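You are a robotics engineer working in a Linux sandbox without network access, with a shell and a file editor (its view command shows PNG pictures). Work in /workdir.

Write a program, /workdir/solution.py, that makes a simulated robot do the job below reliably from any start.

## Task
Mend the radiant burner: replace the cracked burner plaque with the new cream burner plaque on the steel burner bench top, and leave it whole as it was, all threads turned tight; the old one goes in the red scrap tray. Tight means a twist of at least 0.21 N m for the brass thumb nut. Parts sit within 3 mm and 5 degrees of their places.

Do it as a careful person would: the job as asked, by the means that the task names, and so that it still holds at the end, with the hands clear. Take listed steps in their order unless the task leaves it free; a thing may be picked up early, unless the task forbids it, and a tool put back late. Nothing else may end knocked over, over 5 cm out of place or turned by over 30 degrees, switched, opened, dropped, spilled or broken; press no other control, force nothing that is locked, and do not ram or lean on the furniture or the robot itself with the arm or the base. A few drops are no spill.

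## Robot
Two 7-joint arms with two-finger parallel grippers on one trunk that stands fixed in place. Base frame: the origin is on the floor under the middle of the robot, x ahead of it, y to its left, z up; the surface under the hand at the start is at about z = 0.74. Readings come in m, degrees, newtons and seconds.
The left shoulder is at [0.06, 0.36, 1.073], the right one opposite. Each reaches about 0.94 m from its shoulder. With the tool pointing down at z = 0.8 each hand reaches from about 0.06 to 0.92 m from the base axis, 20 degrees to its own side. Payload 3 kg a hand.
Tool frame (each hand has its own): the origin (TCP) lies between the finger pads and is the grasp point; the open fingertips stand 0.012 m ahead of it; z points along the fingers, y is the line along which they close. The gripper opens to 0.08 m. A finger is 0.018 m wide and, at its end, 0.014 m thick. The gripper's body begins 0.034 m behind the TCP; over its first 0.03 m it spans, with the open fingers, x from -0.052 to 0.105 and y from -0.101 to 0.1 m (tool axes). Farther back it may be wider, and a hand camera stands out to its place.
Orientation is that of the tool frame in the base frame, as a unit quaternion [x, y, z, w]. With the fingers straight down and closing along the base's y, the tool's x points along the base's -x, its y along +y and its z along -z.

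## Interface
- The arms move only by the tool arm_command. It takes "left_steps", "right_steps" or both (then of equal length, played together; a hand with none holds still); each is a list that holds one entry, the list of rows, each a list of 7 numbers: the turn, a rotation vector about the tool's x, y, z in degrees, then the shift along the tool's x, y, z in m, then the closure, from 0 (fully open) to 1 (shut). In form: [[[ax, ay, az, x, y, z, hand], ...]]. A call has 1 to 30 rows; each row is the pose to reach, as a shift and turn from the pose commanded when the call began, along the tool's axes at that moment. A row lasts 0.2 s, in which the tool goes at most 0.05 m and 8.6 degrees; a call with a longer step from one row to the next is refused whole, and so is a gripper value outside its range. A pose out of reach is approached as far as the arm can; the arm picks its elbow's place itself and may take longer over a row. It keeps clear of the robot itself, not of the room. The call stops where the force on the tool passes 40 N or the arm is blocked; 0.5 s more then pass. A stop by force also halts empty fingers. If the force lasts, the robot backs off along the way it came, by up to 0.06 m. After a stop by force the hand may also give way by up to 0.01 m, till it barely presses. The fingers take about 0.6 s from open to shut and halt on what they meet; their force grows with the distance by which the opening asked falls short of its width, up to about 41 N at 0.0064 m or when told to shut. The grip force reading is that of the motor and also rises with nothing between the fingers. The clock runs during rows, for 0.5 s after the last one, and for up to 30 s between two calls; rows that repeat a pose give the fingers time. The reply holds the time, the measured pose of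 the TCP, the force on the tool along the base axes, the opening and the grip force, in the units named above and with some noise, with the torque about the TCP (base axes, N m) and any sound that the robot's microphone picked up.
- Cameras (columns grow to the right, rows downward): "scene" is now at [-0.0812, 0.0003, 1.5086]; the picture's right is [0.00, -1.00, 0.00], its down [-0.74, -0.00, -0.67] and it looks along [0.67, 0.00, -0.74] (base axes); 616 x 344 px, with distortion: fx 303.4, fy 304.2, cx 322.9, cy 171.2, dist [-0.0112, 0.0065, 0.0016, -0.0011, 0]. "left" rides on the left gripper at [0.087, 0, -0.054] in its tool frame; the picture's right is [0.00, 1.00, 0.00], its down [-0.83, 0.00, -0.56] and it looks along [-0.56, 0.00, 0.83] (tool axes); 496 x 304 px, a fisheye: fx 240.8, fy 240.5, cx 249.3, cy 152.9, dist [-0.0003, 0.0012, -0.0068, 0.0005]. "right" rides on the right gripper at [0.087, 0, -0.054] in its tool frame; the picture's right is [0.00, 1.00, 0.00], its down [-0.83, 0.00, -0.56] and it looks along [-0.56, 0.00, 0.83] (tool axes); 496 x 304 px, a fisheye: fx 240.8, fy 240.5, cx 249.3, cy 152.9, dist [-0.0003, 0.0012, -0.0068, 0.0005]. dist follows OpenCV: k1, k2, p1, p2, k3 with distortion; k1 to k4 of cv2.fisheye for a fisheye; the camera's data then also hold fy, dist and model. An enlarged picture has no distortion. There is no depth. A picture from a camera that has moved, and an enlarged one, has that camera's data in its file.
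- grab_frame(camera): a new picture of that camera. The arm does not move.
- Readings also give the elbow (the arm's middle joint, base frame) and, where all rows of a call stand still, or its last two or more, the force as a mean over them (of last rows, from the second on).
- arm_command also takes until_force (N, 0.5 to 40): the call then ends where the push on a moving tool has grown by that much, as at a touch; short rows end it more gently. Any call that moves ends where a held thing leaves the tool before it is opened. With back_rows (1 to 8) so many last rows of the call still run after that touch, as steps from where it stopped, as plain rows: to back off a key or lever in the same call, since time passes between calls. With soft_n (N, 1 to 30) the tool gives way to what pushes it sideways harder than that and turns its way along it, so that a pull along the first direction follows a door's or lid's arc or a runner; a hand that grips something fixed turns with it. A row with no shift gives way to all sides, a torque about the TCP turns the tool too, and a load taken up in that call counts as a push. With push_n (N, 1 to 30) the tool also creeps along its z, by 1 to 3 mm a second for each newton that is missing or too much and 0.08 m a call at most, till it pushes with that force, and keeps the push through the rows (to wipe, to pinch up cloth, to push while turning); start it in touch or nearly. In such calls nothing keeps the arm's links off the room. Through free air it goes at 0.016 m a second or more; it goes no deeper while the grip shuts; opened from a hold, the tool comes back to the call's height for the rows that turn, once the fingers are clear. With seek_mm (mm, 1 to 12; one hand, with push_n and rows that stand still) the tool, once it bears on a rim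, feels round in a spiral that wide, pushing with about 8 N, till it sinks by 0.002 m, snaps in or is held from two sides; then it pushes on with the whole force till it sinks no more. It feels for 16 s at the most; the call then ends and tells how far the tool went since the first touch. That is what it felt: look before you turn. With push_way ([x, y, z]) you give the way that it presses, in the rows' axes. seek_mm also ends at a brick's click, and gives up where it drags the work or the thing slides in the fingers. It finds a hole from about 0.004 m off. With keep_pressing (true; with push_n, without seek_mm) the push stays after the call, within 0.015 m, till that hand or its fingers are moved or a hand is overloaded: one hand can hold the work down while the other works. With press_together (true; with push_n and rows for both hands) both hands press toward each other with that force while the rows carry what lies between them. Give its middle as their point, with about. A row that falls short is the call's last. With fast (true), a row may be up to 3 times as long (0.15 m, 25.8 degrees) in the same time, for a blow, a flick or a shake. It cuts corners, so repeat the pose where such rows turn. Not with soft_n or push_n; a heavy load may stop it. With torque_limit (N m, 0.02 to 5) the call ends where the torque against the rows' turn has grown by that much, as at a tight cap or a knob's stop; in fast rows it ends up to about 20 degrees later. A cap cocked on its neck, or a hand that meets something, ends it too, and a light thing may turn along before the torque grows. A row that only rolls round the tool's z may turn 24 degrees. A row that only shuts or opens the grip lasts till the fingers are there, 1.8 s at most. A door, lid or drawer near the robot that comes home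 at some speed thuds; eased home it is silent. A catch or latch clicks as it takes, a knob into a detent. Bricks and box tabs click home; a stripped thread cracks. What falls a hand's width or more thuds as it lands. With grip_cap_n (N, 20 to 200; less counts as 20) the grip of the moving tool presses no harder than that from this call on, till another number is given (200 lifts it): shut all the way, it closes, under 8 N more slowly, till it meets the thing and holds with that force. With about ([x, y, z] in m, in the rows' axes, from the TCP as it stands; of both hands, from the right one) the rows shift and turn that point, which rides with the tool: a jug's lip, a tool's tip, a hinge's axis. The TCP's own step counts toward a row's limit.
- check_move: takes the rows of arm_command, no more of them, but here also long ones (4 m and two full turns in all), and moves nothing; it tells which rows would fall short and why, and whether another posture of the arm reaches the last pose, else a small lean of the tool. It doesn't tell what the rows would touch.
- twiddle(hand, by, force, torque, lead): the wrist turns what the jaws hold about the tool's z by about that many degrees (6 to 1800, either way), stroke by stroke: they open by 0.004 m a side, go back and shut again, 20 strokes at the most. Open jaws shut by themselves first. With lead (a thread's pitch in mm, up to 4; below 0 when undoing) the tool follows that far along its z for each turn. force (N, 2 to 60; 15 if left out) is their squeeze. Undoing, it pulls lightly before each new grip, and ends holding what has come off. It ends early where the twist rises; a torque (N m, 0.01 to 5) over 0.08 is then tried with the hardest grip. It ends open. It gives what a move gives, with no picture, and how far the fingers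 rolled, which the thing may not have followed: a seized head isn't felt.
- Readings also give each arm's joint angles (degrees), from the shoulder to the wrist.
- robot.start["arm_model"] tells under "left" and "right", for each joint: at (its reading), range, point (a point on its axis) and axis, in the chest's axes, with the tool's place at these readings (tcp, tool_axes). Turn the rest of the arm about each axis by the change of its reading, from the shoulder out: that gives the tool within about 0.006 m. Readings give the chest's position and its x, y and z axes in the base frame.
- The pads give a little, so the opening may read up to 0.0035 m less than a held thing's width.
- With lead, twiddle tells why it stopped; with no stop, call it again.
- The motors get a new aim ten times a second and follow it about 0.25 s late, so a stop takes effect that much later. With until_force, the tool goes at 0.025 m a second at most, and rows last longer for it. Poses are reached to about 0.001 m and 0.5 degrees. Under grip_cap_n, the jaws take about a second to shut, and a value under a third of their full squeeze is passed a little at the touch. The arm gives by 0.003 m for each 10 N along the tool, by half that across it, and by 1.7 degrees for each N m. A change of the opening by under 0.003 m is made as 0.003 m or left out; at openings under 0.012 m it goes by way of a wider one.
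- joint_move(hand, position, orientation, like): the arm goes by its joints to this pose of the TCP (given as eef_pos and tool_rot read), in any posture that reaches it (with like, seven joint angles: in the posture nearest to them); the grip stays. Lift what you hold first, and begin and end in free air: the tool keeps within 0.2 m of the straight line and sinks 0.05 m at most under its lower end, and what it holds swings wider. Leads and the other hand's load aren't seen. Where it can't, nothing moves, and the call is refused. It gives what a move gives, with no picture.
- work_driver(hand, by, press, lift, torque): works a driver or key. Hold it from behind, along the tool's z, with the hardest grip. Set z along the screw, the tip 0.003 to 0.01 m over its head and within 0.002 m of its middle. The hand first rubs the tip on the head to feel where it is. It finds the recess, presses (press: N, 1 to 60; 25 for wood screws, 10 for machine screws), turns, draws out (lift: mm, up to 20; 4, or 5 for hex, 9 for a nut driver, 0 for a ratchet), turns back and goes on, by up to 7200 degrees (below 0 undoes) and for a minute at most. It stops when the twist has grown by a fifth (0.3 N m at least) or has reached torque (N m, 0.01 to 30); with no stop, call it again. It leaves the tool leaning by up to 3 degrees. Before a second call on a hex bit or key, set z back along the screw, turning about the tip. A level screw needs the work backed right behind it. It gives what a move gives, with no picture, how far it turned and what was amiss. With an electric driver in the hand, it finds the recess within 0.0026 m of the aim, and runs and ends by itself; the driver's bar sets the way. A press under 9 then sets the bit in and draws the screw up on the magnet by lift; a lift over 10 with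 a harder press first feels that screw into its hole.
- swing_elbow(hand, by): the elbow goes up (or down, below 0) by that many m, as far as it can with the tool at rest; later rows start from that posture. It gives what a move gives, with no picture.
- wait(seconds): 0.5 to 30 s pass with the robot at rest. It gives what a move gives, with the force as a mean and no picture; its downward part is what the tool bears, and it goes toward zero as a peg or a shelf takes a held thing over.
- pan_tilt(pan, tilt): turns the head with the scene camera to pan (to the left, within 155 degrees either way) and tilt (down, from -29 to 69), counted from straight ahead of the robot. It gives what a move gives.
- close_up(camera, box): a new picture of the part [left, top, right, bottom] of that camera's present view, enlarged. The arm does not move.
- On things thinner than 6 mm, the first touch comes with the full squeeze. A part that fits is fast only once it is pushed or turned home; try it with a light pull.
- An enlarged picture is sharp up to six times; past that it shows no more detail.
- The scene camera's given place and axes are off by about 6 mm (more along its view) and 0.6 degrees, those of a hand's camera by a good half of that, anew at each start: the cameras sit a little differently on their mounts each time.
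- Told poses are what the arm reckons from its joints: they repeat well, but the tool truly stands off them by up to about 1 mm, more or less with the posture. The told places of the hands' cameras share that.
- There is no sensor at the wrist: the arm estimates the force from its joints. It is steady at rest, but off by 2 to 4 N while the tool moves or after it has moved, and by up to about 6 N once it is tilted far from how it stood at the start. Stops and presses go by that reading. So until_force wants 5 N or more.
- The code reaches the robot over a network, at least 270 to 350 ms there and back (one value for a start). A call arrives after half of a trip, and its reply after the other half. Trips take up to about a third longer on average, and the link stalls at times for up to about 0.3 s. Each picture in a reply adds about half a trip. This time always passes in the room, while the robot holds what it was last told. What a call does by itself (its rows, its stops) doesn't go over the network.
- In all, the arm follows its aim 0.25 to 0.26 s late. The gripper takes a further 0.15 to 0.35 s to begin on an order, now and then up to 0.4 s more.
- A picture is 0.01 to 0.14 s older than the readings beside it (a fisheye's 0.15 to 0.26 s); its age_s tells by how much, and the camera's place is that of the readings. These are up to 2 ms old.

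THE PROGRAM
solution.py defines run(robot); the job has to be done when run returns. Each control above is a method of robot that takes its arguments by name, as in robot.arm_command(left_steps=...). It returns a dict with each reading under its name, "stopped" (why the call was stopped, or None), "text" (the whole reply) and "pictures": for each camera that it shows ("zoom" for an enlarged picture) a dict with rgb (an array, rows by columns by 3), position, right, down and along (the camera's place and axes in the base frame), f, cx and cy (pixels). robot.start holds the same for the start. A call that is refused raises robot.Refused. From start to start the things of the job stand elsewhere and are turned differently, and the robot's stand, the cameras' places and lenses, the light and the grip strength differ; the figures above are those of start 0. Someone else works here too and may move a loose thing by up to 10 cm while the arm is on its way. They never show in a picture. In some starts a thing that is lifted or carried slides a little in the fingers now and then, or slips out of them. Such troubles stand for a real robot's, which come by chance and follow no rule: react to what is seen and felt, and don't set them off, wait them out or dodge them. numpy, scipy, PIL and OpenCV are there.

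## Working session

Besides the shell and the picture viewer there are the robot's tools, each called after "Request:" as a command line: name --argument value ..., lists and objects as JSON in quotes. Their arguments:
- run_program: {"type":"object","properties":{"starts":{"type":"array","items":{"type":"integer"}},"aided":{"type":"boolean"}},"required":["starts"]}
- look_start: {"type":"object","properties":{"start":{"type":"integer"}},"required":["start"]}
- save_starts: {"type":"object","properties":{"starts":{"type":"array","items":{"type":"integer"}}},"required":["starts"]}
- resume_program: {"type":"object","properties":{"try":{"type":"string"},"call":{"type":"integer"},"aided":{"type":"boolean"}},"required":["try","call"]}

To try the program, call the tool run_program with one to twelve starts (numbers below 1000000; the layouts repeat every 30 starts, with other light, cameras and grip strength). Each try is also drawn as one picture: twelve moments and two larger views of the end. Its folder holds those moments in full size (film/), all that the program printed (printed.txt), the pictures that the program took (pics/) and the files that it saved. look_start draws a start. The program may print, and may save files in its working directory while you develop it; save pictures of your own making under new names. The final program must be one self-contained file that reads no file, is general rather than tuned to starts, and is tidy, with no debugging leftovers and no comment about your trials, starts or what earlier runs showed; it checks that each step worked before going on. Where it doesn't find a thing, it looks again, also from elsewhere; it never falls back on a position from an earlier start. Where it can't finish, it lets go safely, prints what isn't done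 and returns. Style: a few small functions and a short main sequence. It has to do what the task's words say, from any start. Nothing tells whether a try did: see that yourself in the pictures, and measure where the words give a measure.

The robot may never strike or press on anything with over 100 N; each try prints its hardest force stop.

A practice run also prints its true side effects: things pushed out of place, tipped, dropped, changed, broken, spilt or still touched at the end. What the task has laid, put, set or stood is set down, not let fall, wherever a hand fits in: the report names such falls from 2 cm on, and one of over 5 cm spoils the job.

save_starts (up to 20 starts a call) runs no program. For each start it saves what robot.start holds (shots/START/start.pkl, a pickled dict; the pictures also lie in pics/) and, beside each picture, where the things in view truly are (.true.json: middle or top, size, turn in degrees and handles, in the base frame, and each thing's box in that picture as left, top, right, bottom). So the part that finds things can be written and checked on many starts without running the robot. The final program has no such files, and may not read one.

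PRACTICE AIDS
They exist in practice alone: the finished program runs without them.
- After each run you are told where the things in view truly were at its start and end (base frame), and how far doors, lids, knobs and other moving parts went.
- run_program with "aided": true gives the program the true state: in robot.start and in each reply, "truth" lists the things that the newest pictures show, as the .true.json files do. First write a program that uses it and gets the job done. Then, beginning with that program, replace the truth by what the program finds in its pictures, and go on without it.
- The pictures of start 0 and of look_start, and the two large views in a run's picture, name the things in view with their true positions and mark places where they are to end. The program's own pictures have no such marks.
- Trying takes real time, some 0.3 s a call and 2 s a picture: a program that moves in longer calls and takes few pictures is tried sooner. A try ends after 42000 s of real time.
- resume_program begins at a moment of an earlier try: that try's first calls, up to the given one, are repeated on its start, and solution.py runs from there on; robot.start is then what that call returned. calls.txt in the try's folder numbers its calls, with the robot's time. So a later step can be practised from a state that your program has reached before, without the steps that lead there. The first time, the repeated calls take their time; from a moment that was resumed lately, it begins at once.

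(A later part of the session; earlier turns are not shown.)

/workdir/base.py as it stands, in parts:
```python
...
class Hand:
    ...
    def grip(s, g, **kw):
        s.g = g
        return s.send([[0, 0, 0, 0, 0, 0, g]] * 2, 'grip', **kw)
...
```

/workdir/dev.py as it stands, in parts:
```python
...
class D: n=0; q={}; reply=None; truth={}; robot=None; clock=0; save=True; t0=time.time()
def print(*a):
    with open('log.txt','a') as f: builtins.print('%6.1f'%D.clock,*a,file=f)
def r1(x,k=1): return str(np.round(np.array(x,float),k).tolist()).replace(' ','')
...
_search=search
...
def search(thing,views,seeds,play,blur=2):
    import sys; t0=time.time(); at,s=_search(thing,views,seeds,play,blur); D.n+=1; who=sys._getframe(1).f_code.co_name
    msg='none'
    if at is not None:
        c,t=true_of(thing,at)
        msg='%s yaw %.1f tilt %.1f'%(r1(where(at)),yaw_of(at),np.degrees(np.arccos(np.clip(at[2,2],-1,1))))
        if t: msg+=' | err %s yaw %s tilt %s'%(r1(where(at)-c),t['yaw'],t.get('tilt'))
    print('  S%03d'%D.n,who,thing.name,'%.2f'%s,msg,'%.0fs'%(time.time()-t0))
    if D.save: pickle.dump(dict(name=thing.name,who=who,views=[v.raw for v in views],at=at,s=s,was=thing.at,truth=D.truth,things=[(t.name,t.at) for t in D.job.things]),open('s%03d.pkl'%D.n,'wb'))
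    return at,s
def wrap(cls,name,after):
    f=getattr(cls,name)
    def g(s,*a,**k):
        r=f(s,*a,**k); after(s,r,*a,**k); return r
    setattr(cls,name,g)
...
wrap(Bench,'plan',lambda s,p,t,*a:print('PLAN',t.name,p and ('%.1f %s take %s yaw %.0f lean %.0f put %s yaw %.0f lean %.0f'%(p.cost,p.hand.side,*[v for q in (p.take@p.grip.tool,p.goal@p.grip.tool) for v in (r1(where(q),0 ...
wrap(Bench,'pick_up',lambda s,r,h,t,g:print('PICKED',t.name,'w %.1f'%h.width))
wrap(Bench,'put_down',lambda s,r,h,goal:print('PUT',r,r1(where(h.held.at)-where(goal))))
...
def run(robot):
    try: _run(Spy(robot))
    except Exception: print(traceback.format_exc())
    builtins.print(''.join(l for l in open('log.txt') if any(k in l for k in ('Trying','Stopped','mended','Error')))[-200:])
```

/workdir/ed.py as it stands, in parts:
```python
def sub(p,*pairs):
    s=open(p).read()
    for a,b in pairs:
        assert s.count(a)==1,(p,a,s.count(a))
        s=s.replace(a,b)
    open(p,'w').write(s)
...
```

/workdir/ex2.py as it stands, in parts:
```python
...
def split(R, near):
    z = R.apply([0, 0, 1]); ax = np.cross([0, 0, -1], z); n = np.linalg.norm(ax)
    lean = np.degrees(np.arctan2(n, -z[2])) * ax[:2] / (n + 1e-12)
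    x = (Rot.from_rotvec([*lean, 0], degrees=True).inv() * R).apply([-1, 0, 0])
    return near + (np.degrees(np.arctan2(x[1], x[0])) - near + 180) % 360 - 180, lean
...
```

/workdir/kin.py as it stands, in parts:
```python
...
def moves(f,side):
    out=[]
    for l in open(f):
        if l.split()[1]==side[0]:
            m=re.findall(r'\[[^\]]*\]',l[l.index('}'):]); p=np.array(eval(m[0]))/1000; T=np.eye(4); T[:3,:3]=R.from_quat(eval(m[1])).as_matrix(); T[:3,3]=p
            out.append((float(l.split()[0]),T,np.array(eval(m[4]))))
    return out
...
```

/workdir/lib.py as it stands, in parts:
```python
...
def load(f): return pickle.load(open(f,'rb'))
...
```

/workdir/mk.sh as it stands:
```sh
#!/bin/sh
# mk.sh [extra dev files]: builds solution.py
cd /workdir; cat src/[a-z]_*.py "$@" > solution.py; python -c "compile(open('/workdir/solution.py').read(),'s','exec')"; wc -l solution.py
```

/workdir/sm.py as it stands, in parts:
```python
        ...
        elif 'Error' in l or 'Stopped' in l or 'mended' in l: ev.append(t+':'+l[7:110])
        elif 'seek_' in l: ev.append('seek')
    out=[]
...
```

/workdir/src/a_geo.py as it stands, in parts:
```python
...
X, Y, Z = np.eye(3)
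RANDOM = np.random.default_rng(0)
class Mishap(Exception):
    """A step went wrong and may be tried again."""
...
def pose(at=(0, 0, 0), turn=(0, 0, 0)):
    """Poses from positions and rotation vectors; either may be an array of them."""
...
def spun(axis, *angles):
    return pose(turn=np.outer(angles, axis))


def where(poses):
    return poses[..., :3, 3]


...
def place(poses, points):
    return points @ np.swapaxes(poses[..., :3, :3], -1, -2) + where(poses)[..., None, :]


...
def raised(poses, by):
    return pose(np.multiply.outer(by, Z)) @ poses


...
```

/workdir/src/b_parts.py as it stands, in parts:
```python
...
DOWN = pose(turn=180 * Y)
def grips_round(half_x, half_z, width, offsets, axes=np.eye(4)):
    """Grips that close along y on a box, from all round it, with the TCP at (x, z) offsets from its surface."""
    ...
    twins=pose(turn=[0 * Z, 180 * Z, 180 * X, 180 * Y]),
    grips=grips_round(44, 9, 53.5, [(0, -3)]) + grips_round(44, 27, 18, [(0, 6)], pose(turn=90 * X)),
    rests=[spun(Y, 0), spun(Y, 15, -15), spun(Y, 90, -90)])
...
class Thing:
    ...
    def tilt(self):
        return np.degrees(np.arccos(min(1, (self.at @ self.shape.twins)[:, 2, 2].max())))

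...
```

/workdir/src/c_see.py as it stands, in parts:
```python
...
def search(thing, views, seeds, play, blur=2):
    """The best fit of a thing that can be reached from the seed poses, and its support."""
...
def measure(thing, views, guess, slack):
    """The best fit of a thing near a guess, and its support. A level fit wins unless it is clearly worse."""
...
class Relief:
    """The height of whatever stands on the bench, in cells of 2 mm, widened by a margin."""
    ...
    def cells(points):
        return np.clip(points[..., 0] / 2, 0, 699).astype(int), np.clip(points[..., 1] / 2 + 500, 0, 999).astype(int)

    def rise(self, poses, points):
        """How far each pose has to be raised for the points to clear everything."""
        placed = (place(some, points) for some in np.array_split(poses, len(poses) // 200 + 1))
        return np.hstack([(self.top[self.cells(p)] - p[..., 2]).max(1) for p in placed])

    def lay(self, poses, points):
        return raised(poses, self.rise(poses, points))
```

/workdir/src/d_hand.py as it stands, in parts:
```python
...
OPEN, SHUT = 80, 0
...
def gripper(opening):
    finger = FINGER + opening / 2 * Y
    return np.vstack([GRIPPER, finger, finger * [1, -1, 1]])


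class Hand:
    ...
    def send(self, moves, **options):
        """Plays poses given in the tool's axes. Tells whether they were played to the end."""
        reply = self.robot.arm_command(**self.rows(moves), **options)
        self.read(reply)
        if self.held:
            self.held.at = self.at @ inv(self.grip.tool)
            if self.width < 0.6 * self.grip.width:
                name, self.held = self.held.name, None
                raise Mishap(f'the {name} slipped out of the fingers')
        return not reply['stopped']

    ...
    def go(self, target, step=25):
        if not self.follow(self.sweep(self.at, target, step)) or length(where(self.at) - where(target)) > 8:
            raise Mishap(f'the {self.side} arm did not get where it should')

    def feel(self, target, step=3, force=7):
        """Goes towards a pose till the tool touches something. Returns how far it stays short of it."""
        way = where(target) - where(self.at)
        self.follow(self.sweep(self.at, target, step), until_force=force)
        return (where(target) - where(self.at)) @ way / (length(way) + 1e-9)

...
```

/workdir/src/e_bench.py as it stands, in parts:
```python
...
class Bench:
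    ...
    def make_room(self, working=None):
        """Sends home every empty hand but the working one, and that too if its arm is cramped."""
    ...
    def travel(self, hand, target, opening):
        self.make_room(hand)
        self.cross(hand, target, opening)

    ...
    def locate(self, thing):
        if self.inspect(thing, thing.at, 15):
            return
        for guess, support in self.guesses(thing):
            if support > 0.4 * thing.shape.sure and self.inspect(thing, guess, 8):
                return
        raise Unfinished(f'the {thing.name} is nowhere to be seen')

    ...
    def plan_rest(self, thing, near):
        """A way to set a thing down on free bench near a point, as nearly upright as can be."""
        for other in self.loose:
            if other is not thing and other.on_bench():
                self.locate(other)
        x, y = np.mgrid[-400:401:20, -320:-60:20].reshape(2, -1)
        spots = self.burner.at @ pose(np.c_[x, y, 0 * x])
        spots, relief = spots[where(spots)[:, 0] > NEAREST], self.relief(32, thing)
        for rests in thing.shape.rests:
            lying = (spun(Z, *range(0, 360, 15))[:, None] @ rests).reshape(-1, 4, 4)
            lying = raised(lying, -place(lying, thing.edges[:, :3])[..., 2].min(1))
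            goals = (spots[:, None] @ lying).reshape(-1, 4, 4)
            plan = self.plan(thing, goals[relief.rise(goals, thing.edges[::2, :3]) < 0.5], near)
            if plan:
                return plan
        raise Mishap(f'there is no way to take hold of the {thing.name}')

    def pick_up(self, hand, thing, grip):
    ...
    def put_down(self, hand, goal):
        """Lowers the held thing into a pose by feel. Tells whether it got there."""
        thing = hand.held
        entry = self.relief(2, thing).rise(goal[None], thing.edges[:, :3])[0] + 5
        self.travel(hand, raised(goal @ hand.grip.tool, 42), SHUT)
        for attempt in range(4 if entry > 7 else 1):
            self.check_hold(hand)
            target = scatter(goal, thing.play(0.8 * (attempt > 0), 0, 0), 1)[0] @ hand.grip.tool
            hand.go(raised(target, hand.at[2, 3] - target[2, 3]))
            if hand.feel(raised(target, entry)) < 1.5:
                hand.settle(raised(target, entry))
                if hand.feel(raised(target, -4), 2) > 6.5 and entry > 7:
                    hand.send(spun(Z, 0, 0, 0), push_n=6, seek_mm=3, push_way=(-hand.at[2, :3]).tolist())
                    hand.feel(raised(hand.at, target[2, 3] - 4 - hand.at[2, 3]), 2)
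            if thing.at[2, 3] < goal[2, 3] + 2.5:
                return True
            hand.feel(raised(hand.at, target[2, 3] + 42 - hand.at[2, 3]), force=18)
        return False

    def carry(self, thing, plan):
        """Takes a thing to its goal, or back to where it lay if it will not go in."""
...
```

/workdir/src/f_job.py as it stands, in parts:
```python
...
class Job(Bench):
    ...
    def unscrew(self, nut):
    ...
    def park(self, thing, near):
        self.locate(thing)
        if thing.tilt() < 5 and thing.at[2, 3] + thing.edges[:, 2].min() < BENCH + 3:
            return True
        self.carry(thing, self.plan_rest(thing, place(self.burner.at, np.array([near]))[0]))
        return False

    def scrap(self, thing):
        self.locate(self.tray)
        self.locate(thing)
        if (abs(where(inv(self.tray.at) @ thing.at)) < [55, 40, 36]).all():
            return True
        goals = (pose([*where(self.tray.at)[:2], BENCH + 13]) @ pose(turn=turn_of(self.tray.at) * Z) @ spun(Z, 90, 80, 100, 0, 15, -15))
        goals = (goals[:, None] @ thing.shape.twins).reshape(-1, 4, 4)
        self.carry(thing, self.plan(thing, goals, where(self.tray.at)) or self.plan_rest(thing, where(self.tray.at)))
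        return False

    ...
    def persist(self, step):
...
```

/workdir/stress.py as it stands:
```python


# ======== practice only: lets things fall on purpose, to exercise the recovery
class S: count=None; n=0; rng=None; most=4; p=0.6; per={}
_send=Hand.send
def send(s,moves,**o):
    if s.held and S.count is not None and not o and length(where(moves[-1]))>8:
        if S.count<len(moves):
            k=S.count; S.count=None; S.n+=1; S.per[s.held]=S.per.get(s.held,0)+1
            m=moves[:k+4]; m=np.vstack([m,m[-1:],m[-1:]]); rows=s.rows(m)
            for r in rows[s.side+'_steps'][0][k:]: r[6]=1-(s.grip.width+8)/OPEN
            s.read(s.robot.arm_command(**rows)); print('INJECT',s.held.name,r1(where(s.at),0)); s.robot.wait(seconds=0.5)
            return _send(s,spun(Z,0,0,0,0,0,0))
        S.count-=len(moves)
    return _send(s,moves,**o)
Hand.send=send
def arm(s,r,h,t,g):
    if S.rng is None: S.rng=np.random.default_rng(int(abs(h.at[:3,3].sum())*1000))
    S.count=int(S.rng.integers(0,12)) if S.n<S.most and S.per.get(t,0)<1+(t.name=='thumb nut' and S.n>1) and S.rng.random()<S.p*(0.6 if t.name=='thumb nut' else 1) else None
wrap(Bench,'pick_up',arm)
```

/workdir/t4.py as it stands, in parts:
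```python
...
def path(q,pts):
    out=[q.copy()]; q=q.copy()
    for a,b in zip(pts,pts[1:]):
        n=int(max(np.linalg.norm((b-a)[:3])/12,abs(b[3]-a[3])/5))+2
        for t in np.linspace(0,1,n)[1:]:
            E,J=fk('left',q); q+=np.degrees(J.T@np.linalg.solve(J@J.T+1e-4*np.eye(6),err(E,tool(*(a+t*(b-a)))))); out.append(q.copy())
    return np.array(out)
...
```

```bash
cd /workdir; sed -n '328,338p' runs/023_start90/moves.txt | cut -c1-230; grep -n "88[0-9]\.[0-9]" runs/023_start90/calls.txt | cut -c1-200 | head; cat > /tmp/q.py <<'E'
import glob,re,numpy as np
R=[]
for f in glob.glob('/workdir/runs/02[23]_*/moves.txt'):
    for l in open(f):
        m=re.search(r'\} (\[.*?\]) \[.*?\] \S+ (\[.*?\]) (\[.*?\]) (\[.*?\])',l)
        p,F,T,q=(eval(x) for x in m.groups()); R.append([*p,np.linalg.norm(F),*q,'until_force' in l, 'changed by as much' in l, l.split()[1]=='l'])
R=np.array(R)
for lo,hi in ((-90,0),(0,5),(5,10),(10,15),(15,25),(25,50),(50,120)):
    k=(R[:,9]>=lo)&(R[:,9]<hi)
    if k.any(): print(lo,hi,k.sum(),'feel',int(R[k,11].sum()),'F p50/p99/max',np.percentile(R[k,3],[50,99,100]).round(1),'q2',np.percentile(R[k,5],[0,50,100]),'q4',np.percentile(R[k,7],[0,50,100]))
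E
python /tmp/q.py; python -c "
import pickle,glob
s=pickle.load(open(sorted(glob.glob('/workdir/shots/*/start.pkl'))[0],'rb'));print([j['range'] for j in s['arm_model']['left']['joints']] if 'joints' in s['arm_model']['left'] else s['arm_model']['left'])"
```

```text
 874.7 l 4 {} [465.2,320.7,807.8] [0.0, 1.0, 0.0, -0.003] 0.0116 [-1.7, 0.9, -1.3] [-0.02, -0.17, 0.2] [2.0,12.0,3.0,154.0,-2.0,15.0,7.0] []
 876.6 l 2 {} [466.2,320.4,807.7] [0.003, 1.0, 0.007, 0.002] 0.0116 [-0.8, 0.4, -2.2] [0.12, -0.07, 0.13] [4.0,12.0,1.0,154.0,-4.0,14.0,9.0] []
 880.2 l 14 {'until_force': 7} [466.7,320.2,770.8] [0.003, 1.0, 0.003, 0.006] 0.0116 [-0.7, -1.2, -1.6] [0.31, -0.14, 0.22] [4.0,19.0,1.0,153.0,-5.0,8.0,9.0] []
 881.5 l 2 {} [467.0,320.3,770.7] [-0.001, 1.0, 0.003, 0.002] 0.0116 [-0.6, -1.1, -1.5] [0.29, -0.15, 0.19] [4.0,19.0,1.0,152.0,-4.0,9.0,9.0] []
 882.8 l 2 {} [467.2,320.2,771.2] [0.004, 1.0, 0.007, 0.002] 0.0116 [-0.3, -1.1, -1.3] [0.24, -0.09, 0.06] [5.0,19.0,-0.0,152.0,-5.0,9.0,10.0] []
 884.0 l 2 {} [467.1,321.4,770.8] [0.004, 1.0, 0.003, 0.002] 0.0116 [-0.8, -1.6, -1.5] [0.36, -0.2, -0.05] [4.0,19.0,1.0,152.0,-5.0,8.0,9.0] []
 885.2 l 2 {} [466.0,320.6,771.0] [-0.001, 1.0, 0.003, 0.002] 0.0116 [-0.3, -0.7, -1.2] [0.37, -0.16, 0.02] [4.0,19.0,1.0,152.0,-4.0,8.0,9.0] []
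 886.8 l 6 {'until_force': 7} [466.6,321.2,765.8] [0.004, 1.0, 0.002, 0.004] 0.0116 [-1.0, -0.9, 0.0] [0.32, -0.22, 0.09] [4.0,20.0,1.0,152.0,-5.0,7.0,9.0] ['stopped in row 5 (left hand): the force on the tool passed its limit at 
 888.5 l 2 {} [466.5,321.2,765.7] [0.004, 1.0, 0.002, 0.004] 0.0216 [-1.1, -0.9, 1.7] [0.29, -0.09, 0.12] [4.0,20.0,1.0,152.0,-5.0,7.0,9.0] []
 890.1 l 4 {} [466.5,320.8,790.7] [0.004, 1.0, 0.002, 0.004] 0.0216 [-2.0, -0.3, -0.7] [0.12, -0.33, 0.0] [3.0,15.0,2.0,154.0,-4.0,11.0,8.0] []
 892.9 l 9 {} [466.3,320.7,986.6] [0.002, 1.0, 0.003, 0.004] 0.0216 [-0.5, -0.8, 0.1] [0.26, -0.11, 0.08] [2.0,-17.0,3.0,151.0,1.0,46.0,4.0] []
411:411 880.2 s arm_command
412:412 881.5 s arm_command
413:413 882.8 s arm_command
414:414 884.0 s arm_command
415:415 885.2 s arm_command
416:416 886.8 s arm_command
417:417 888.5 s arm_command
887:887 1881.8 s arm_command
888:888 1883.3 s arm_command
889:889 1885.8 s arm_command
-90 0 24 feel 7 F p50/p99/max [1.8 2.8 2.8] q2 [ 1.  28.5 39. ] q4 [126.  141.5 148. ]
0 5 68 feel 25 F p50/p99/max [2.  3.5 3.6] q2 [16. 23. 30.] q4 [141. 145. 160.]
5 10 71 feel 20 F p50/p99/max [1.8 4.  4.2] q2 [10. 22. 32.] q4 [130. 144. 162.]
10 15 270 feel 78 F p50/p99/max [1.9 5.5 6.9] q2 [ 6. 24. 40.] q4 [131. 145. 162.]
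15 25 815 feel 155 F p50/p99/max [1.7 4.5 6.2] q2 [-13.  25.  47.] q4 [110. 138. 163.]
25 50 9245 feel 566 F p50/p99/max [1.7 5.  8. ] q2 [-32.  34.  83.] q4 [ 79. 112. 166.]
50 120 5178 feel 151 F p50/p99/max [1.7 4.5 7.9] q2 [-48.  44.  75.] q4 [ 41.  87. 168.]
{'at': [5.31, -19.86, 7.49, 144.73, 3.11, 54.99, 10.57], 'range': [[-164.0, 164.0], [-99.0, 99.0], [-164.0, 164.0], [6.0, 174.0], [-164.0, 164.0], [-33.0, 179.0], [-209.0, 119.0]], 'point': [[0.06, 0.36, 0.0], [0.06, 0.36, 0.0], [-0.0469, 0.3699, 0.2972], [0.0287, 0.3521, 0.325], [0.3836, 0.2813, 0.1723], [0.3836, 0.2813, 0.1723], [0.4701, 0.2651, 0.0653]], 'axis': [[0.0, 0.0, -1.0], [0.0926, 0.9957, 0.0], [0.3382, -0.0315, -0.9405], [0.2138, 0.9759, 0.0443], [-0.8053, 0.1505, 0.5735], [0.1835, 0.983, -0.0002], [-0.0003, 0.0003, 1.0]], 'slides': [False, False, False, False, False, False, False], 'tcp': [0.4701, 0.2651, -0.0347], 'tool_axes': [[-1.0, 0.0001, -0.0003], [0.0001, 1.0, -0.0003], [0.0003, -0.0003, -1.0]]}
```

```bash
cd /workdir; cat > /tmp/e.py <<'E'
import sys; sys.path.insert(0,'/workdir')
from ed import *
sub('src/b_parts.py',("grips_round(44, 9, 53.5, [(0, -3)])","grips_round(44, 9, 53.5, [(0, -3), (22, -3), (-22, -3)])"))
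sub('src/d_hand.py',("if self.width < 0.6 * self.grip.width:","if self.width < 0.6 * self.grip.width or 'held thing left' in str(reply['stopped']):"))
sub('src/e_bench.py',
("""        for rests in thing.shape.rests:
""","""        for rank, rests in enumerate(thing.shape.rests):
"""),
("""            plan = self.plan(thing, goals[relief.rise(goals, thing.edges[::2, :3]) < 0.5], near)
            if plan:
                return plan
        raise Mishap(f'there is no way to take hold of the {thing.name}')
""","""            goals = goals[relief.rise(goals, thing.edges[::2, :3]) < 0.5]
            plan = self.plan(thing, RANDOM.permutation(goals)[:60] if rank else goals, near)
            if plan:
                return plan
        self.drag(thing)
        raise Mishap(f'there was no way to take hold of the {thing.name}')

    def drag(self, thing):
        \"\"\"Presses the shut fingertips on a thing that is hemmed in, and slides it towards the open.\"\"\"
        relief, crowd, body = self.relief(2, thing), self.relief(70, thing), thing.shape.body
        tools = (spun(Z, *range(0, 360, 15))[:, None] @ spun(Y, 0, 20, -20, 40, -40) @ DOWN).reshape(-1, 4, 4)
        tools = Relief([thing], 0).lay(pose(where(thing.at)) @ tools @ pose(-12 * Z), gripper(SHUT))
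        slides = pose(np.linspace(0, 1, 15)[:, None] * place(spun(Z, *range(0, 360, 20)), 35 * X[None]))
        costs = [crowd.top[crowd.cells(place(slide[-1] @ thing.at, body))].mean() + RANDOM.uniform(0, 5) for slide in slides]
        for slide in slides[np.argsort(costs)]:
            if abs(self.relief(0, thing).rise(slide[4::5] @ thing.at, body)).max() > 6:
                continue
            free = tools[np.maximum(relief.rise(tools, gripper(SHUT)), relief.rise(slide[-1] @ tools, gripper(SHUT))) < 0]
            strain, hand, tool = min(((hand.strain(tool), hand, tool) for hand in self.hands for tool in free),
                                     key=lambda option: option[0], default=(np.inf, None, None))
            if strain < np.inf:
                self.travel(hand, raised(tool, 20), SHUT)
                hand.feel(raised(tool, -10), 2)
                hand.send(inv(hand.at) @ slide @ hand.at, push_n=8, push_way=(-hand.at[2, :3]).tolist())
                thing.at = slide[-1] @ thing.at
                hand.go(raised(hand.at, 25), 10)
                return
"""),
("if hand.feel(raised(target, -4), 2) > 6.5","if hand.feel(raised(target, -4), 1.3) > 6.5"))
sub('src/f_job.py',
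("""        if (abs(where(inv(self.tray.at) @ thing.at)) < [55, 40, 36]).all():
            return True
""","""        inside = (abs(where(inv(self.tray.at) @ thing.at)) < [55, 40, 36]).all()
        if inside and thing.tilt() < 10:
            return True
"""),
("""        self.carry(thing, self.plan(thing, goals, where(self.tray.at)) or self.plan_rest(thing, where(self.tray.at)))
""","""        plan = self.plan(thing, goals, where(self.tray.at))
        if inside and not plan:
            return True
        self.carry(thing, plan or self.plan_rest(thing, where(self.tray.at)))
"""))
sub('dev.py',("who=sys._getframe(1).f_code.co_name","who=sys._getframe(1).f_code.co_name\n    if who=='<genexpr>': return at,s\n    return report(thing,views,at,s,who,t0)\n_measure=measure\ndef measure(thing,views,guess,slack):\n    t0=time.time(); at,s=_measure(thing,views,guess,slack); return report(thing,views,at,s,'inspect',t0)\ndef report(thing,views,at,s,who,t0):\n    D.n+=1"),
("at,s=_search(thing,views,seeds,play,blur); D.n+=1;","at,s=_search(thing,views,seeds,play,blur);"),
("wrap(Bench,'pick_up'","wrap(Bench,'drag',lambda s,r,t:print('DRAG',t.name,r1(where(t.at))))\nwrap(Bench,'pick_up'"))
sub('sm.py',("elif 'seek_' in l:","elif 'DRAG' in l: ev.append('drag')\n        elif 'limit at' in l: ev.append(t+':FORCE')\n        elif 'seek_' in l:"))
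E
python /tmp/e.py; grep -n "def better" -A3 src/c_see.py; sed -n '/^def search/,/^def wrap/p' dev.py | head -14
cat > exp2.py <<'E'


# ======== practice only: tries the drag on the new plaque and on a parked nut
def _run(robot):
    job=Job(robot); job.persist(job.survey); job.persist(job.take_bearings)
    for k in range(2):
        job.locate(job.new); job.drag(job.new)
    job.locate(job.new)
    job.persist(lambda: job.unscrew(job.nuts[1])); job.persist(lambda: job.park(job.nuts[1], [-270, -110, 0]))
    for k in range(2):
        job.drag(job.nuts[1]); job.locate(job.nuts[1])
    job.make_room()
E
./mk.sh dev.py exp2.py
```

```text
117:def better(fits):
118-    return max(fits, key=lambda fit: fit[1])
119-
120-
def search(thing,views,seeds,play,blur=2):
    import sys; t0=time.time(); at,s=_search(thing,views,seeds,play,blur); who=sys._getframe(1).f_code.co_name
    if who=='<genexpr>': return at,s
    return report(thing,views,at,s,who,t0)
_measure=measure
def measure(thing,views,guess,slack):
    t0=time.time(); at,s=_measure(thing,views,guess,slack); return report(thing,views,at,s,'inspect',t0)
def report(thing,views,at,s,who,t0):
    D.n+=1
    msg='none'
    if at is not None:
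        c,t=true_of(thing,at)
        msg='%s yaw %.1f tilt %.1f'%(r1(where(at)),yaw_of(at),np.degrees(np.arccos(np.clip(at[2,2],-1,1))))
        if t: msg+=' | err %s yaw %s tilt %s'%(r1(where(at)-c),t['yaw'],t.get('tilt'))
1054 solution.py
```

Request:
run_program --starts '[89]' --aided true

```text
start 89: the program ran to its end; ended at 552 s after 270 calls; force stops 0; side effects: none; picture: runs/024_start89/film.png
truly, at the start (base frame, m): cream burner plaque middle [0.625, 0.284, 0.789], turned -90.0 degrees; cream burner plaque middle [0.625, 0.19, 0.789], turned -90.0 degrees; cream burner plaque middle [0.482, -0.019, 0.749], turned -20.0 degrees; plaque clamp frame middle [0.625, 0.19, 0.813], turned -90.0 degrees; brass thumb nut middle [0.625, 0.352, 0.811], turned -90.0 degrees; brass thumb nut middle [0.625, 0.028, 0.811], turned -90.0 degrees; cracked burner plaque middle [0.625, 0.096, 0.789], turned -90.0 degrees; red scrap tray top [0.743, -0.135, 0.744], turned -113.0 degrees; radiant burner body middle [0.625, 0.226, 0.778], turned -90.0 degrees; leaflet middle [0.798, 0.302, 0.873], turned -91.0 degrees
truly, at the end (base frame, m): cream burner plaque middle [0.624, 0.285, 0.789], turned -90.0 degrees; cream burner plaque middle [0.624, 0.191, 0.789], turned -90.0 degrees; cream burner plaque middle [0.459, 0.045, 0.749], turned -20.0 degrees; plaque clamp frame middle [0.624, 0.191, 0.814], turned -90.0 degrees; brass thumb nut middle [0.48, 0.428, 0.749], turned -86.0 degrees; brass thumb nut middle [0.625, 0.029, 0.811], turned -90.0 degrees; cracked burner plaque middle [0.625, 0.097, 0.789], turned -90.0 degrees; red scrap tray top [0.743, -0.135, 0.744], turned -113.0 degrees; radiant burner body middle [0.624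, 0.227, 0.778], turned -90.0 degrees; leaflet middle [0.798, 0.302, 0.873], turned -91.0 degrees
```

```bash
cd /workdir; grep -v "calibrate\|spot" runs/024_start89/log.txt | cut -c1-180 | tail -32; grep push_n runs/024_start89/moves.txt | cut -c1-250
```

```text
 164.4   S025 inspect new plaque 0.56 [482.0,-18.8,749.1] yaw -19.9 tilt 0.0 | err [-0.0,0.2,0.1] yaw -20.0 tilt 0 1s
 176.7    JM r [-54.0,-23.0,34.0,150.0,16.0,50.0,-33.0] -> [-20.0,-19.0,0.0,150.0,-0.0,49.0,-20.0] 
 189.2    | r until=7 [482.1,-18.1,770.6] F [1.0,0.0,1.0] Tz 0.19 stop r 14: TOUCH
 194.6 DRAG new plaque [464.5,11.5,749.1]
 216.8   S026 inspect new plaque 0.60 [464.1,12.1,748.8] yaw -19.8 tilt 0.0 | err [-0.9,1.1,-0.2] yaw -20.0 tilt 0 1s
 224.6    | l until=7 [464.7,11.9,770.1] F [-2.0,0.0,2.0] Tz 0.12 stop r 12: TOUCH
 230.1 DRAG new plaque [458.0,46.6,748.8]
 238.0   S027 inspect new plaque 0.64 [458.0,46.2,749.1] yaw -19.9 tilt 0.0 | err [-1.0,1.2,0.1] yaw -20.0 tilt 0 1s
 248.8   S028 inspect thumb nut 0.55 [624.7,352.6,813.9] yaw -27.3 tilt 0.0 | err [-0.3,0.6,-0.1] yaw -90.0 tilt 0 1s
 395.9    | l until=7 [625.2,352.2,824.4] F [-3.0,0.0,1.0] Tz -0.01 stop r 3: TOUCH
 399.1 STEP unscrew thumb nut True real 281
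 406.7   S029 inspect thumb nut 0.57 [624.8,352.9,820.2] yaw -58.7 tilt 0.0 | err [-0.2,0.9,0.2] yaw -86.0 tilt 0 1s
 415.6    JM l [6.0,-22.0,-27.0,150.0,-12.0,49.0,-11.0] -> [-20.0,-19.0,-0.0,151.0,0.0,49.0,-20.0] 
 427.7   S030 inspect scrap tray 0.61 [744.7,-134.1,739.1] yaw 67.2 tilt 0.0 | err [1.7,0.9,-0.9] yaw -113.0 tilt None 1s
 438.4    JM r [-38.0,-20.0,18.0,150.0,8.0,49.0,-26.0] -> [-20.0,-19.0,0.0,150.0,0.0,49.0,-20.0] 
 451.2   S031 inspect new plaque 0.67 [457.8,46.5,749.3] yaw -19.9 tilt 0.0 | err [-1.2,1.5,0.3] yaw -20.0 tilt 0 1s
 451.2 PLAN thumb nut 1.9 left take [625.0,353.0,823.0] yaw 1 lean 0 put [505.0,451.0,755.0] yaw -0 lean 0
 459.9   S032 pick_up thumb nut 0.61 [624.4,353.0,820.3] yaw -1.9 tilt 0.2 | err [-0.6,1.0,0.3] yaw -86.0 tilt 0 0s
 468.2 PICKED thumb nut w 27.1
 473.4   S033 check_hold thumb nut 0.64 [505.2,451.3,793.7] yaw -2.6 tilt 0.6 | err [0.3,0.3,-0.3] yaw -89.0 tilt 0 0s
 485.9    | l until=7 [504.2,449.7,754.9] F [-0.0,-1.0,0.0] Tz 0.0 stop r 7: TOUCH
 485.9 PUT True [0.0,-0.1,0.5]
 488.9 STEP park thumb nut False real 338
 496.6   S034 inspect thumb nut 0.61 [504.1,450.3,752.6] yaw -6.1 tilt 0.0 | err [-0.9,0.3,0.6] yaw -86.0 tilt 0 1s
 496.6 STEP park thumb nut True real 344
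 506.4    | l until=7 [504.3,449.8,770.1] F [-0.0,-0.0,1.0] Tz 0.03 stop r 13: TOUCH
 511.8 DRAG thumb nut [498.1,415.8,752.6]
 520.3   S035 inspect thumb nut 0.57 [499.8,420.3,752.8] yaw -27.8 tilt 0.0 | err [-0.2,0.3,0.8] yaw -86.0 tilt 0 2s
 529.5    | l until=7 [499.7,420.2,770.2] F [-1.0,1.0,-1.0] Tz -0.03 stop r 14: TOUCH
 534.9 DRAG thumb nut [466.9,432.2,752.8]
 543.4   S036 inspect thumb nut 0.59 [479.5,428.6,751.8] yaw -33.0 tilt 0.0 | err [-0.5,0.6,-0.2] yaw -86.0 tilt 0 1s
 552.2    JM l [6.0,-21.0,-27.0,150.0,-13.0,50.0,-10.0] -> [-19.0,-19.0,-1.0,151.0,-0.0,48.0,-20.0] 
 193.0 r 15 {'push_n': 8, 'push_way': [0.0007656432102639038, -0.001847139233117414, 0.999998000931566]} [466.1,12.1,770.3] [-0.383, 0.924, 0.0, 0.001] 0.0 [3.1, -3.1, 7.9] [-0.03, 0.21, 0.15] [21.0,34.0,19.0,124.0,-25.0,25.0,15.0] []
 228.4 l 15 {'push_n': 8, 'push_way': [-0.002615603364862754, -0.001078661219327409, 0.9999959975464958]} [459.4,44.6,770.0] [0.384, 0.923, -0.001, 0.002] 0.0 [-1.3, -2.1, 8.9] [-0.01, -0.2, -0.08] [32.0,28.0,5.0,134.0,-7.0,18.0,-2.0] []
 510.1 l 15 {'push_n': 8, 'push_way': [-0.0022471078241572953, 0.0017188473917641412, 0.9999959980270272]} [499.7,416.4,769.8] [-0.133, 0.991, 0.0, 0.0] 0.0 [0.3, 4.1, 8.5] [-0.02, 0.07, 0.03] [3.0,22.0,-7.0,146.0,13.0,12.0,-2.0] []
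 533.3 l 15 {'push_n': 8, 'push_way': [-1.214085203476414e-16, -1.604895677652979e-17, 0.9999999999999999]} [468.2,431.2,769.9] [-0.13, 0.991, -0.001, 0.003] 0.0 [0.9, -0.5, 6.1] [-0.09, -0.25, -0.02] [-2.0,20.0,-6.0,151.0,13.0,9.0,-5.0] []
```

```bash
cd /workdir; sed -i 's/most=4; p=0.6/most=5; p=0.8/' stress.py; sed -i 's/)\[-200:\])/)[-45:])/' dev.py; ./mk.sh dev.py stress.py
```

```text
1062 solution.py
```

Request:
run_program --starts '[89,91,92,93,94,95,96,97,98,99]' --aided true

```text
start 89: the program ran to its end; ended at 2258 s after 1079 calls; force stops 0; side effects: none; picture: runs/025_start89/film.png
truly, at the start (base frame, m): cream burner plaque middle [0.625, 0.284, 0.789], turned -90.0 degrees; cream burner plaque middle [0.625, 0.19, 0.789], turned -90.0 degrees; cream burner plaque middle [0.482, -0.019, 0.749], turned -20.0 degrees; plaque clamp frame middle [0.625, 0.19, 0.813], turned -90.0 degrees; brass thumb nut middle [0.625, 0.352, 0.811], turned -90.0 degrees; brass thumb nut middle [0.625, 0.028, 0.811], turned -90.0 degrees; cracked burner plaque middle [0.625, 0.096, 0.789], turned -90.0 degrees; red scrap tray top [0.743, -0.135, 0.744], turned -113.0 degrees; radiant burner body middle [0.625, 0.226, 0.778], turned -90.0 degrees; leaflet middle [0.798, 0.302, 0.873], turned -91.0 degrees
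truly, at the end (base frame, m): cream burner plaque middle [0.622, 0.287, 0.789], turned -90.0 degrees; cream burner plaque middle [0.623, 0.193, 0.789], turned -90.0 degrees; cream burner plaque middle [0.623, 0.099, 0.789], turned -90.0 degrees; plaque clamp frame middle [0.623, 0.192, 0.813], turned -90.0 degrees; brass thumb nut middle [0.622, 0.355, 0.811], turned -81.0 degrees; brass thumb nut middle [0.623, 0.031, 0.811], turned 149.0 degrees; cracked burner plaque middle [0.744, -0.134, 0.753], turned 167.0 degrees; red scrap tray top [0.743, -0.135, 0.744], turned -113.0 degrees; radiant burner body middle [0.622, 0.229, 0.778], turned -90.0 degrees; leaflet middle [0.798, 0.302, 0.873], turned -91.0 degrees
of the fingers.
2247.9 The burner is mended.

start 91: the program ran to its end; ended at 2153 s after 983 calls; force stops 0; side effects: none; picture: runs/025_start91/film.png
truly, at the start (base frame, m): cream burner plaque middle [0.625, 0.234, 0.789], turned -90.0 degrees; cream burner plaque middle [0.625, 0.14, 0.789], turned -90.0 degrees; cream burner plaque middle [0.36, -0.155, 0.749], turned -104.0 degrees; plaque clamp frame middle [0.625, 0.14, 0.813], turned -90.0 degrees; brass thumb nut middle [0.625, 0.302, 0.811], turned -90.0 degrees; brass thumb nut middle [0.625, -0.022, 0.811], turned -90.0 degrees; cracked burner plaque middle [0.625, 0.046, 0.789], turned -90.0 degrees; red scrap tray top [0.443, 0.126, 0.744], turned 165.0 degrees; radiant burner body middle [0.625, 0.176, 0.778], turned -90.0 degrees; red scrap tray middle [0.443, 0.126, 0.756], turned 165.0 degrees; leaflet middle [0.843, 0.133, 0.873], turned -92.0 degrees
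truly, at the end (base frame, m): cream burner plaque middle [0.625, 0.233, 0.789], turned -90.0 degrees; cream burner plaque middle [0.624, 0.139, 0.789], turned -90.0 degrees; cream burner plaque middle [0.624, 0.045, 0.789], turned -90.0 degrees; plaque clamp frame middle [0.625, 0.138, 0.813], turned -90.0 degrees; brass thumb nut middle [0.625, 0.301, 0.811], turned -96.0 degrees; brass thumb nut middle [0.623, -0.023, 0.811], turned -63.0 degrees; cracked burner plaque middle [0.441, 0.125, 0.753], turned -94.0 degrees; red scrap tray top [0.443, 0.126, 0.744], turned 165.0 degrees
of the fingers.
2142.7 The burner is mended.

start 92: the program ran to its end; ended at 2029 s after 971 calls; force stops 0; side effects: none; picture: runs/025_start92/film.png
truly, at the start (base frame, m): cream burner plaque middle [0.625, 0.284, 0.789], turned -90.0 degrees; cream burner plaque middle [0.625, 0.19, 0.789], turned -90.0 degrees; cream burner plaque middle [0.473, 0.021, 0.749], turned 95.0 degrees; plaque clamp frame middle [0.625, 0.19, 0.813], turned -90.0 degrees; brass thumb nut middle [0.625, 0.352, 0.811], turned -90.0 degrees; brass thumb nut middle [0.625, 0.028, 0.811], turned -90.0 degrees; cracked burner plaque middle [0.625, 0.096, 0.789], turned -90.0 degrees; red scrap tray top [0.549, -0.138, 0.744], turned 118.0 degrees; radiant burner body middle [0.625, 0.226, 0.778], turned -90.0 degrees; red scrap tray middle [0.549, -0.138, 0.756], turned 118.0 degrees; leaflet middle [0.888, 0.259, 0.873], turned -93.0 degrees
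truly, at the end (base frame, m): cream burner plaque middle [0.622, 0.285, 0.789], turned -90.0 degrees; cream burner plaque middle [0.622, 0.191, 0.789], turned -90.0 degrees; cream burner plaque middle [0.622, 0.098, 0.789], turned 90.0 degrees; plaque clamp frame middle [0.623, 0.191, 0.813], turned -90.0 degrees; brass thumb nut middle [0.622, 0.353, 0.811], turned -147.0 degrees; brass thumb nut middle [0.621, 0.029, 0.811], turned -4.0 degrees; cracked burner plaque middle [0.549, -0.139, 0.753], turned -141.0 degrees; red scrap tray top [0.549, -0.138, 0.744], turned 118.0 degrees; radiant burner body middle [0.622, 0.227, 0.778], turned -90.0 degrees
of the fingers.
2019.2 The burner is mended.

start 93: the program ran to its end; ended at 2190 s after 1013 calls; force stops 0; side effects: none; picture: runs/025_start93/film.png
truly, at the start (base frame, m): cream burner plaque middle [0.625, 0.134, 0.789], turned -90.0 degrees; cream burner plaque middle [0.625, 0.04, 0.789], turned -90.0 degrees; cream burner plaque middle [0.445, 0.088, 0.749], turned 123.0 degrees; plaque clamp frame middle [0.625, 0.04, 0.813], turned -90.0 degrees; brass thumb nut middle [0.625, 0.202, 0.811], turned -90.0 degrees; brass thumb nut middle [0.625, -0.122, 0.811], turned -90.0 degrees; cracked burner plaque middle [0.625, -0.054, 0.789], turned -90.0 degrees; red scrap tray top [0.653, -0.309, 0.744], turned -98.0 degrees; red scrap tray middle [0.653, -0.309, 0.756], turned -98.0 degrees; radiant burner body middle [0.625, 0.076, 0.778], turned -90.0 degrees; leaflet middle [0.876, -0.069, 0.873], turned -82.0 degrees
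truly, at the end (base frame, m): cream burner plaque middle [0.622, 0.135, 0.789], turned -90.0 degrees; cream burner plaque middle [0.622, 0.041, 0.789], turned -90.0 degrees; cream burner plaque middle [0.621, -0.053, 0.789], turned 90.0 degrees; plaque clamp frame middle [0.622, 0.04, 0.813], turned -90.0 degrees; brass thumb nut middle [0.621, 0.203, 0.811], turned -141.0 degrees; brass thumb nut middle [0.621, -0.121, 0.811], turned 142.0 degrees; cracked burner plaque middle [0.653, -0.31, 0.753], turned -177.0 degrees; red scrap tray top [0.653, -0.309, 0.744], turned -98.0 degrees; red scrap tray middle [0.653, -0.309, 0.756], turned -98.0 degrees
of the fingers.
2179.6 The burner is mended.

start 94: the program ran to its end; ended at 4220 s after 1770 calls; force stops 0; side effects: none; picture: runs/025_start94/film.png
truly, at the start (base frame, m): cream burner plaque middle [0.725, 0.284, 0.789], turned -90.0 degrees; cream burner plaque middle [0.725, 0.19, 0.789], turned -90.0 degrees; cream burner plaque middle [0.59, 0.064, 0.749], turned 172.0 degrees; plaque clamp frame middle [0.725, 0.19, 0.813], turned -90.0 degrees; brass thumb nut middle [0.725, 0.352, 0.811], turned -90.0 degrees; brass thumb nut middle [0.725, 0.028, 0.811], turned -90.0 degrees; cracked burner plaque middle [0.725, 0.096, 0.789], turned -90.0 degrees; red scrap tray top [0.754, -0.077, 0.744], turned 12.0 degrees; red scrap tray middle [0.754, -0.077, 0.756], turned 12.0 degrees; radiant burner body middle [0.725, 0.226, 0.778], turned -90.0 degrees
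truly, at the end (base frame, m): cream burner plaque middle [0.724, 0.285, 0.789], turned -90.0 degrees; cream burner plaque middle [0.725, 0.19, 0.789], turned -90.0 degrees; cream burner plaque middle [0.59, 0.064, 0.749], turned 172.0 degrees; plaque clamp frame middle [0.525, 0.249, 0.755], turned -105.0 degrees; brass thumb nut middle [0.68, 0.39, 0.749], turned -103.0 degrees; brass thumb nut middle [0.64, -0.206, 0.749], turned -14.0 degrees; cracked burner plaque middle [0.802, 0.037, 0.766], turned -110.0 degrees; red scrap tray top [0.754, -0.078, 0.744], turned 11.0 degrees
solution.py:187: RuntimeWarning: invalid value encountered in arccos
  return np.degrees(np.arccos(min(1, (self.at @ self.shape.twins)[:, 2, 2].max())))
ghten the first nut; tighten the second nut.

start 95: the program ran to its end; ended at 2315 s after 1098 calls; force stops 0; side effects: none; picture: runs/025_start95/film.png
truly, at the start (base frame, m): cream burner plaque middle [0.625, 0.284, 0.789], turned -90.0 degrees; cream burner plaque middle [0.625, 0.19, 0.789], turned -90.0 degrees; cream burner plaque middle [0.492, 0.004, 0.749], turned -48.0 degrees; plaque clamp frame middle [0.625, 0.19, 0.813], turned -90.0 degrees; brass thumb nut middle [0.625, 0.352, 0.811], turned -90.0 degrees; brass thumb nut middle [0.625, 0.028, 0.811], turned -90.0 degrees; cracked burner plaque middle [0.625, 0.096, 0.789], turned -90.0 degrees; red scrap tray top [0.778, -0.018, 0.744], turned -100.0 degrees; radiant burner body middle [0.625, 0.226, 0.778], turned -90.0 degrees; leaflet middle [0.864, 0.306, 0.873], turned -84.0 degrees
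truly, at the end (base frame, m): cream burner plaque middle [0.621, 0.285, 0.789], turned -90.0 degrees; cream burner plaque middle [0.621, 0.191, 0.789], turned -90.0 degrees; cream burner plaque middle [0.622, 0.097, 0.789], turned -89.0 degrees; plaque clamp frame middle [0.622, 0.191, 0.813], turned -90.0 degrees; brass thumb nut middle [0.62, 0.353, 0.811], turned -148.0 degrees; brass thumb nut middle [0.622, 0.029, 0.811], turned 166.0 degrees; cracked burner plaque middle [0.778, -0.018, 0.753], turned -180.0 degrees; red scrap tray top [0.778, -0.018, 0.744], turned -100.0 degrees; radiant burner body middle [0.62, 0.227, 0.778], turned -90.0 degrees
of the fingers.
2305.8 The burner is mended.

start 96: the program ran to its end; ended at 2112 s after 999 calls; force stops 0; side effects: none; picture: runs/025_start96/film.png
truly, at the start (base frame, m): cream burner plaque middle [0.725, 0.184, 0.789], turned -90.0 degrees; cream burner plaque middle [0.725, 0.09, 0.789], turned -90.0 degrees; cream burner plaque middle [0.555, -0.082, 0.749], turned 149.0 degrees; plaque clamp frame middle [0.725, 0.09, 0.813], turned -90.0 degrees; brass thumb nut middle [0.725, 0.252, 0.811], turned -90.0 degrees; brass thumb nut middle [0.725, -0.072, 0.811], turned -90.0 degrees; cracked burner plaque middle [0.725, -0.004, 0.789], turned -90.0 degrees; red scrap tray top [0.739, -0.26, 0.744], turned -74.0 degrees; red scrap tray middle [0.739, -0.26, 0.756], turned -74.0 degrees; radiant burner body middle [0.725, 0.126, 0.778], turned -90.0 degrees
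truly, at the end (base frame, m): cream burner plaque middle [0.724, 0.183, 0.789], turned -90.0 degrees; cream burner plaque middle [0.724, 0.089, 0.789], turned -90.0 degrees; cream burner plaque middle [0.724, -0.005, 0.789], turned 90.0 degrees; plaque clamp frame middle [0.724, 0.088, 0.813], turned -90.0 degrees; brass thumb nut middle [0.724, 0.251, 0.811], turned -149.0 degrees; brass thumb nut middle [0.723, -0.073, 0.811], turned -24.0 degrees; cracked burner plaque middle [0.741, -0.259, 0.753], turned -154.0 degrees; red scrap tray top [0.739, -0.26, 0.744], turned -74.0 degrees
of the fingers.
2101.8 The burner is mended.

start 97: the program ran to its end; ended at 3277 s after 1462 calls; force stops 0; side effects: none; picture: runs/025_start97/film.png
truly, at the start (base frame, m): cream burner plaque middle [0.725, 0.184, 0.789], turned -90.0 degrees; cream burner plaque middle [0.725, 0.09, 0.789], turned -90.0 degrees; cream burner plaque middle [0.443, -0.038, 0.749], turned 124.0 degrees; plaque clamp frame middle [0.725, 0.09, 0.813], turned -90.0 degrees; brass thumb nut middle [0.725, 0.252, 0.811], turned -90.0 degrees; brass thumb nut middle [0.725, -0.072, 0.811], turned -90.0 degrees; cracked burner plaque middle [0.725, -0.004, 0.789], turned -90.0 degrees; red scrap tray top [0.708, -0.194, 0.744], turned -166.0 degrees; red scrap tray middle [0.708, -0.194, 0.756], turned -166.0 degrees; radiant burner body middle [0.725, 0.126, 0.778], turned -90.0 degrees
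truly, at the end (base frame, m): cream burner plaque middle [0.724, 0.184, 0.789], turned -90.0 degrees; cream burner plaque middle [0.724, 0.09, 0.789], turned -90.0 degrees; cream burner plaque middle [0.723, -0.004, 0.789], turned 90.0 degrees; plaque clamp frame middle [0.724, 0.09, 0.813], turned -90.0 degrees; brass thumb nut middle [0.724, 0.252, 0.811], turned -58.0 degrees; brass thumb nut middle [0.724, -0.072, 0.811], turned -21.0 degrees; cracked burner plaque middle [0.708, -0.194, 0.753], turned -86.0 degrees; red scrap tray top [0.708, -0.194, 0.744], turned -166.0 degrees
r where it was.
3266.5 The burner is mended.

start 98: the program ran to its end; ended at 2423 s after 1111 calls; force stops 0; side effects: none; picture: runs/025_start98/film.png
truly, at the start (base frame, m): cream burner plaque middle [0.675, 0.234, 0.789], turned -90.0 degrees; cream burner plaque middle [0.675, 0.14, 0.789], turned -90.0 degrees; cream burner plaque middle [0.545, 0.174, 0.749], turned -78.0 degrees; plaque clamp frame middle [0.675, 0.14, 0.813], turned -90.0 degrees; brass thumb nut middle [0.675, 0.302, 0.811], turned -90.0 degrees; brass thumb nut middle [0.675, -0.022, 0.811], turned -90.0 degrees; cracked burner plaque middle [0.675, 0.046, 0.789], turned -90.0 degrees; red scrap tray top [0.621, -0.169, 0.744], turned -104.0 degrees; red scrap tray middle [0.621, -0.169, 0.756], turned -104.0 degrees; radiant burner body middle [0.675, 0.176, 0.778], turned -90.0 degrees
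truly, at the end (base frame, m): cream burner plaque middle [0.674, 0.234, 0.789], turned -90.0 degrees; cream burner plaque middle [0.674, 0.14, 0.789], turned -90.0 degrees; cream burner plaque middle [0.674, 0.047, 0.789], turned -90.0 degrees; plaque clamp frame middle [0.675, 0.14, 0.813], turned -90.0 degrees; brass thumb nut middle [0.673, 0.302, 0.811], turned -156.0 degrees; brass thumb nut middle [0.674, -0.022, 0.811], turned -15.0 degrees; cracked burner plaque middle [0.62, -0.171, 0.753], turned 177.0 degrees; red scrap tray top [0.62, -0.171, 0.744], turned -103.0 degrees
of the fingers.
2413.2 The burner is mended.

start 99: the program ran to its end; ended at 2115 s after 1027 calls; force stops 0; side effects: none; picture: runs/025_start99/film.png
truly, at the start (base frame, m): cream burner plaque middle [0.725, 0.134, 0.789], turned -90.0 degrees; cream burner plaque middle [0.725, 0.04, 0.789], turned -90.0 degrees; cream burner plaque middle [0.604, 0.145, 0.749], turned -154.0 degrees; plaque clamp frame middle [0.725, 0.04, 0.813], turned -90.0 degrees; brass thumb nut middle [0.725, 0.202, 0.811], turned -90.0 degrees; brass thumb nut middle [0.725, -0.122, 0.811], turned -90.0 degrees; cracked burner plaque middle [0.725, -0.054, 0.789], turned -90.0 degrees; red scrap tray top [0.771, -0.29, 0.744], turned -113.0 degrees; radiant burner body middle [0.725, 0.076, 0.778], turned -90.0 degrees; red scrap tray middle [0.771, -0.29, 0.756], turned -113.0 degrees
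truly, at the end (base frame, m): cream burner plaque middle [0.722, 0.133, 0.789], turned -90.0 degrees; cream burner plaque middle [0.722, 0.039, 0.789], turned -90.0 degrees; cream burner plaque middle [0.721, -0.055, 0.789], turned -90.0 degrees; plaque clamp frame middle [0.722, 0.04, 0.813], turned -90.0 degrees; brass thumb nut middle [0.722, 0.201, 0.811], turned -155.0 degrees; brass thumb nut middle [0.72, -0.123, 0.811], turned 151.0 degrees; cracked burner plaque middle [0.773, -0.296, 0.753], turned 168.0 degrees; red scrap tray top [0.772, -0.295, 0.744], turned -112.0 degrees
of the fingers.
2104.1 The burner is mended.
```

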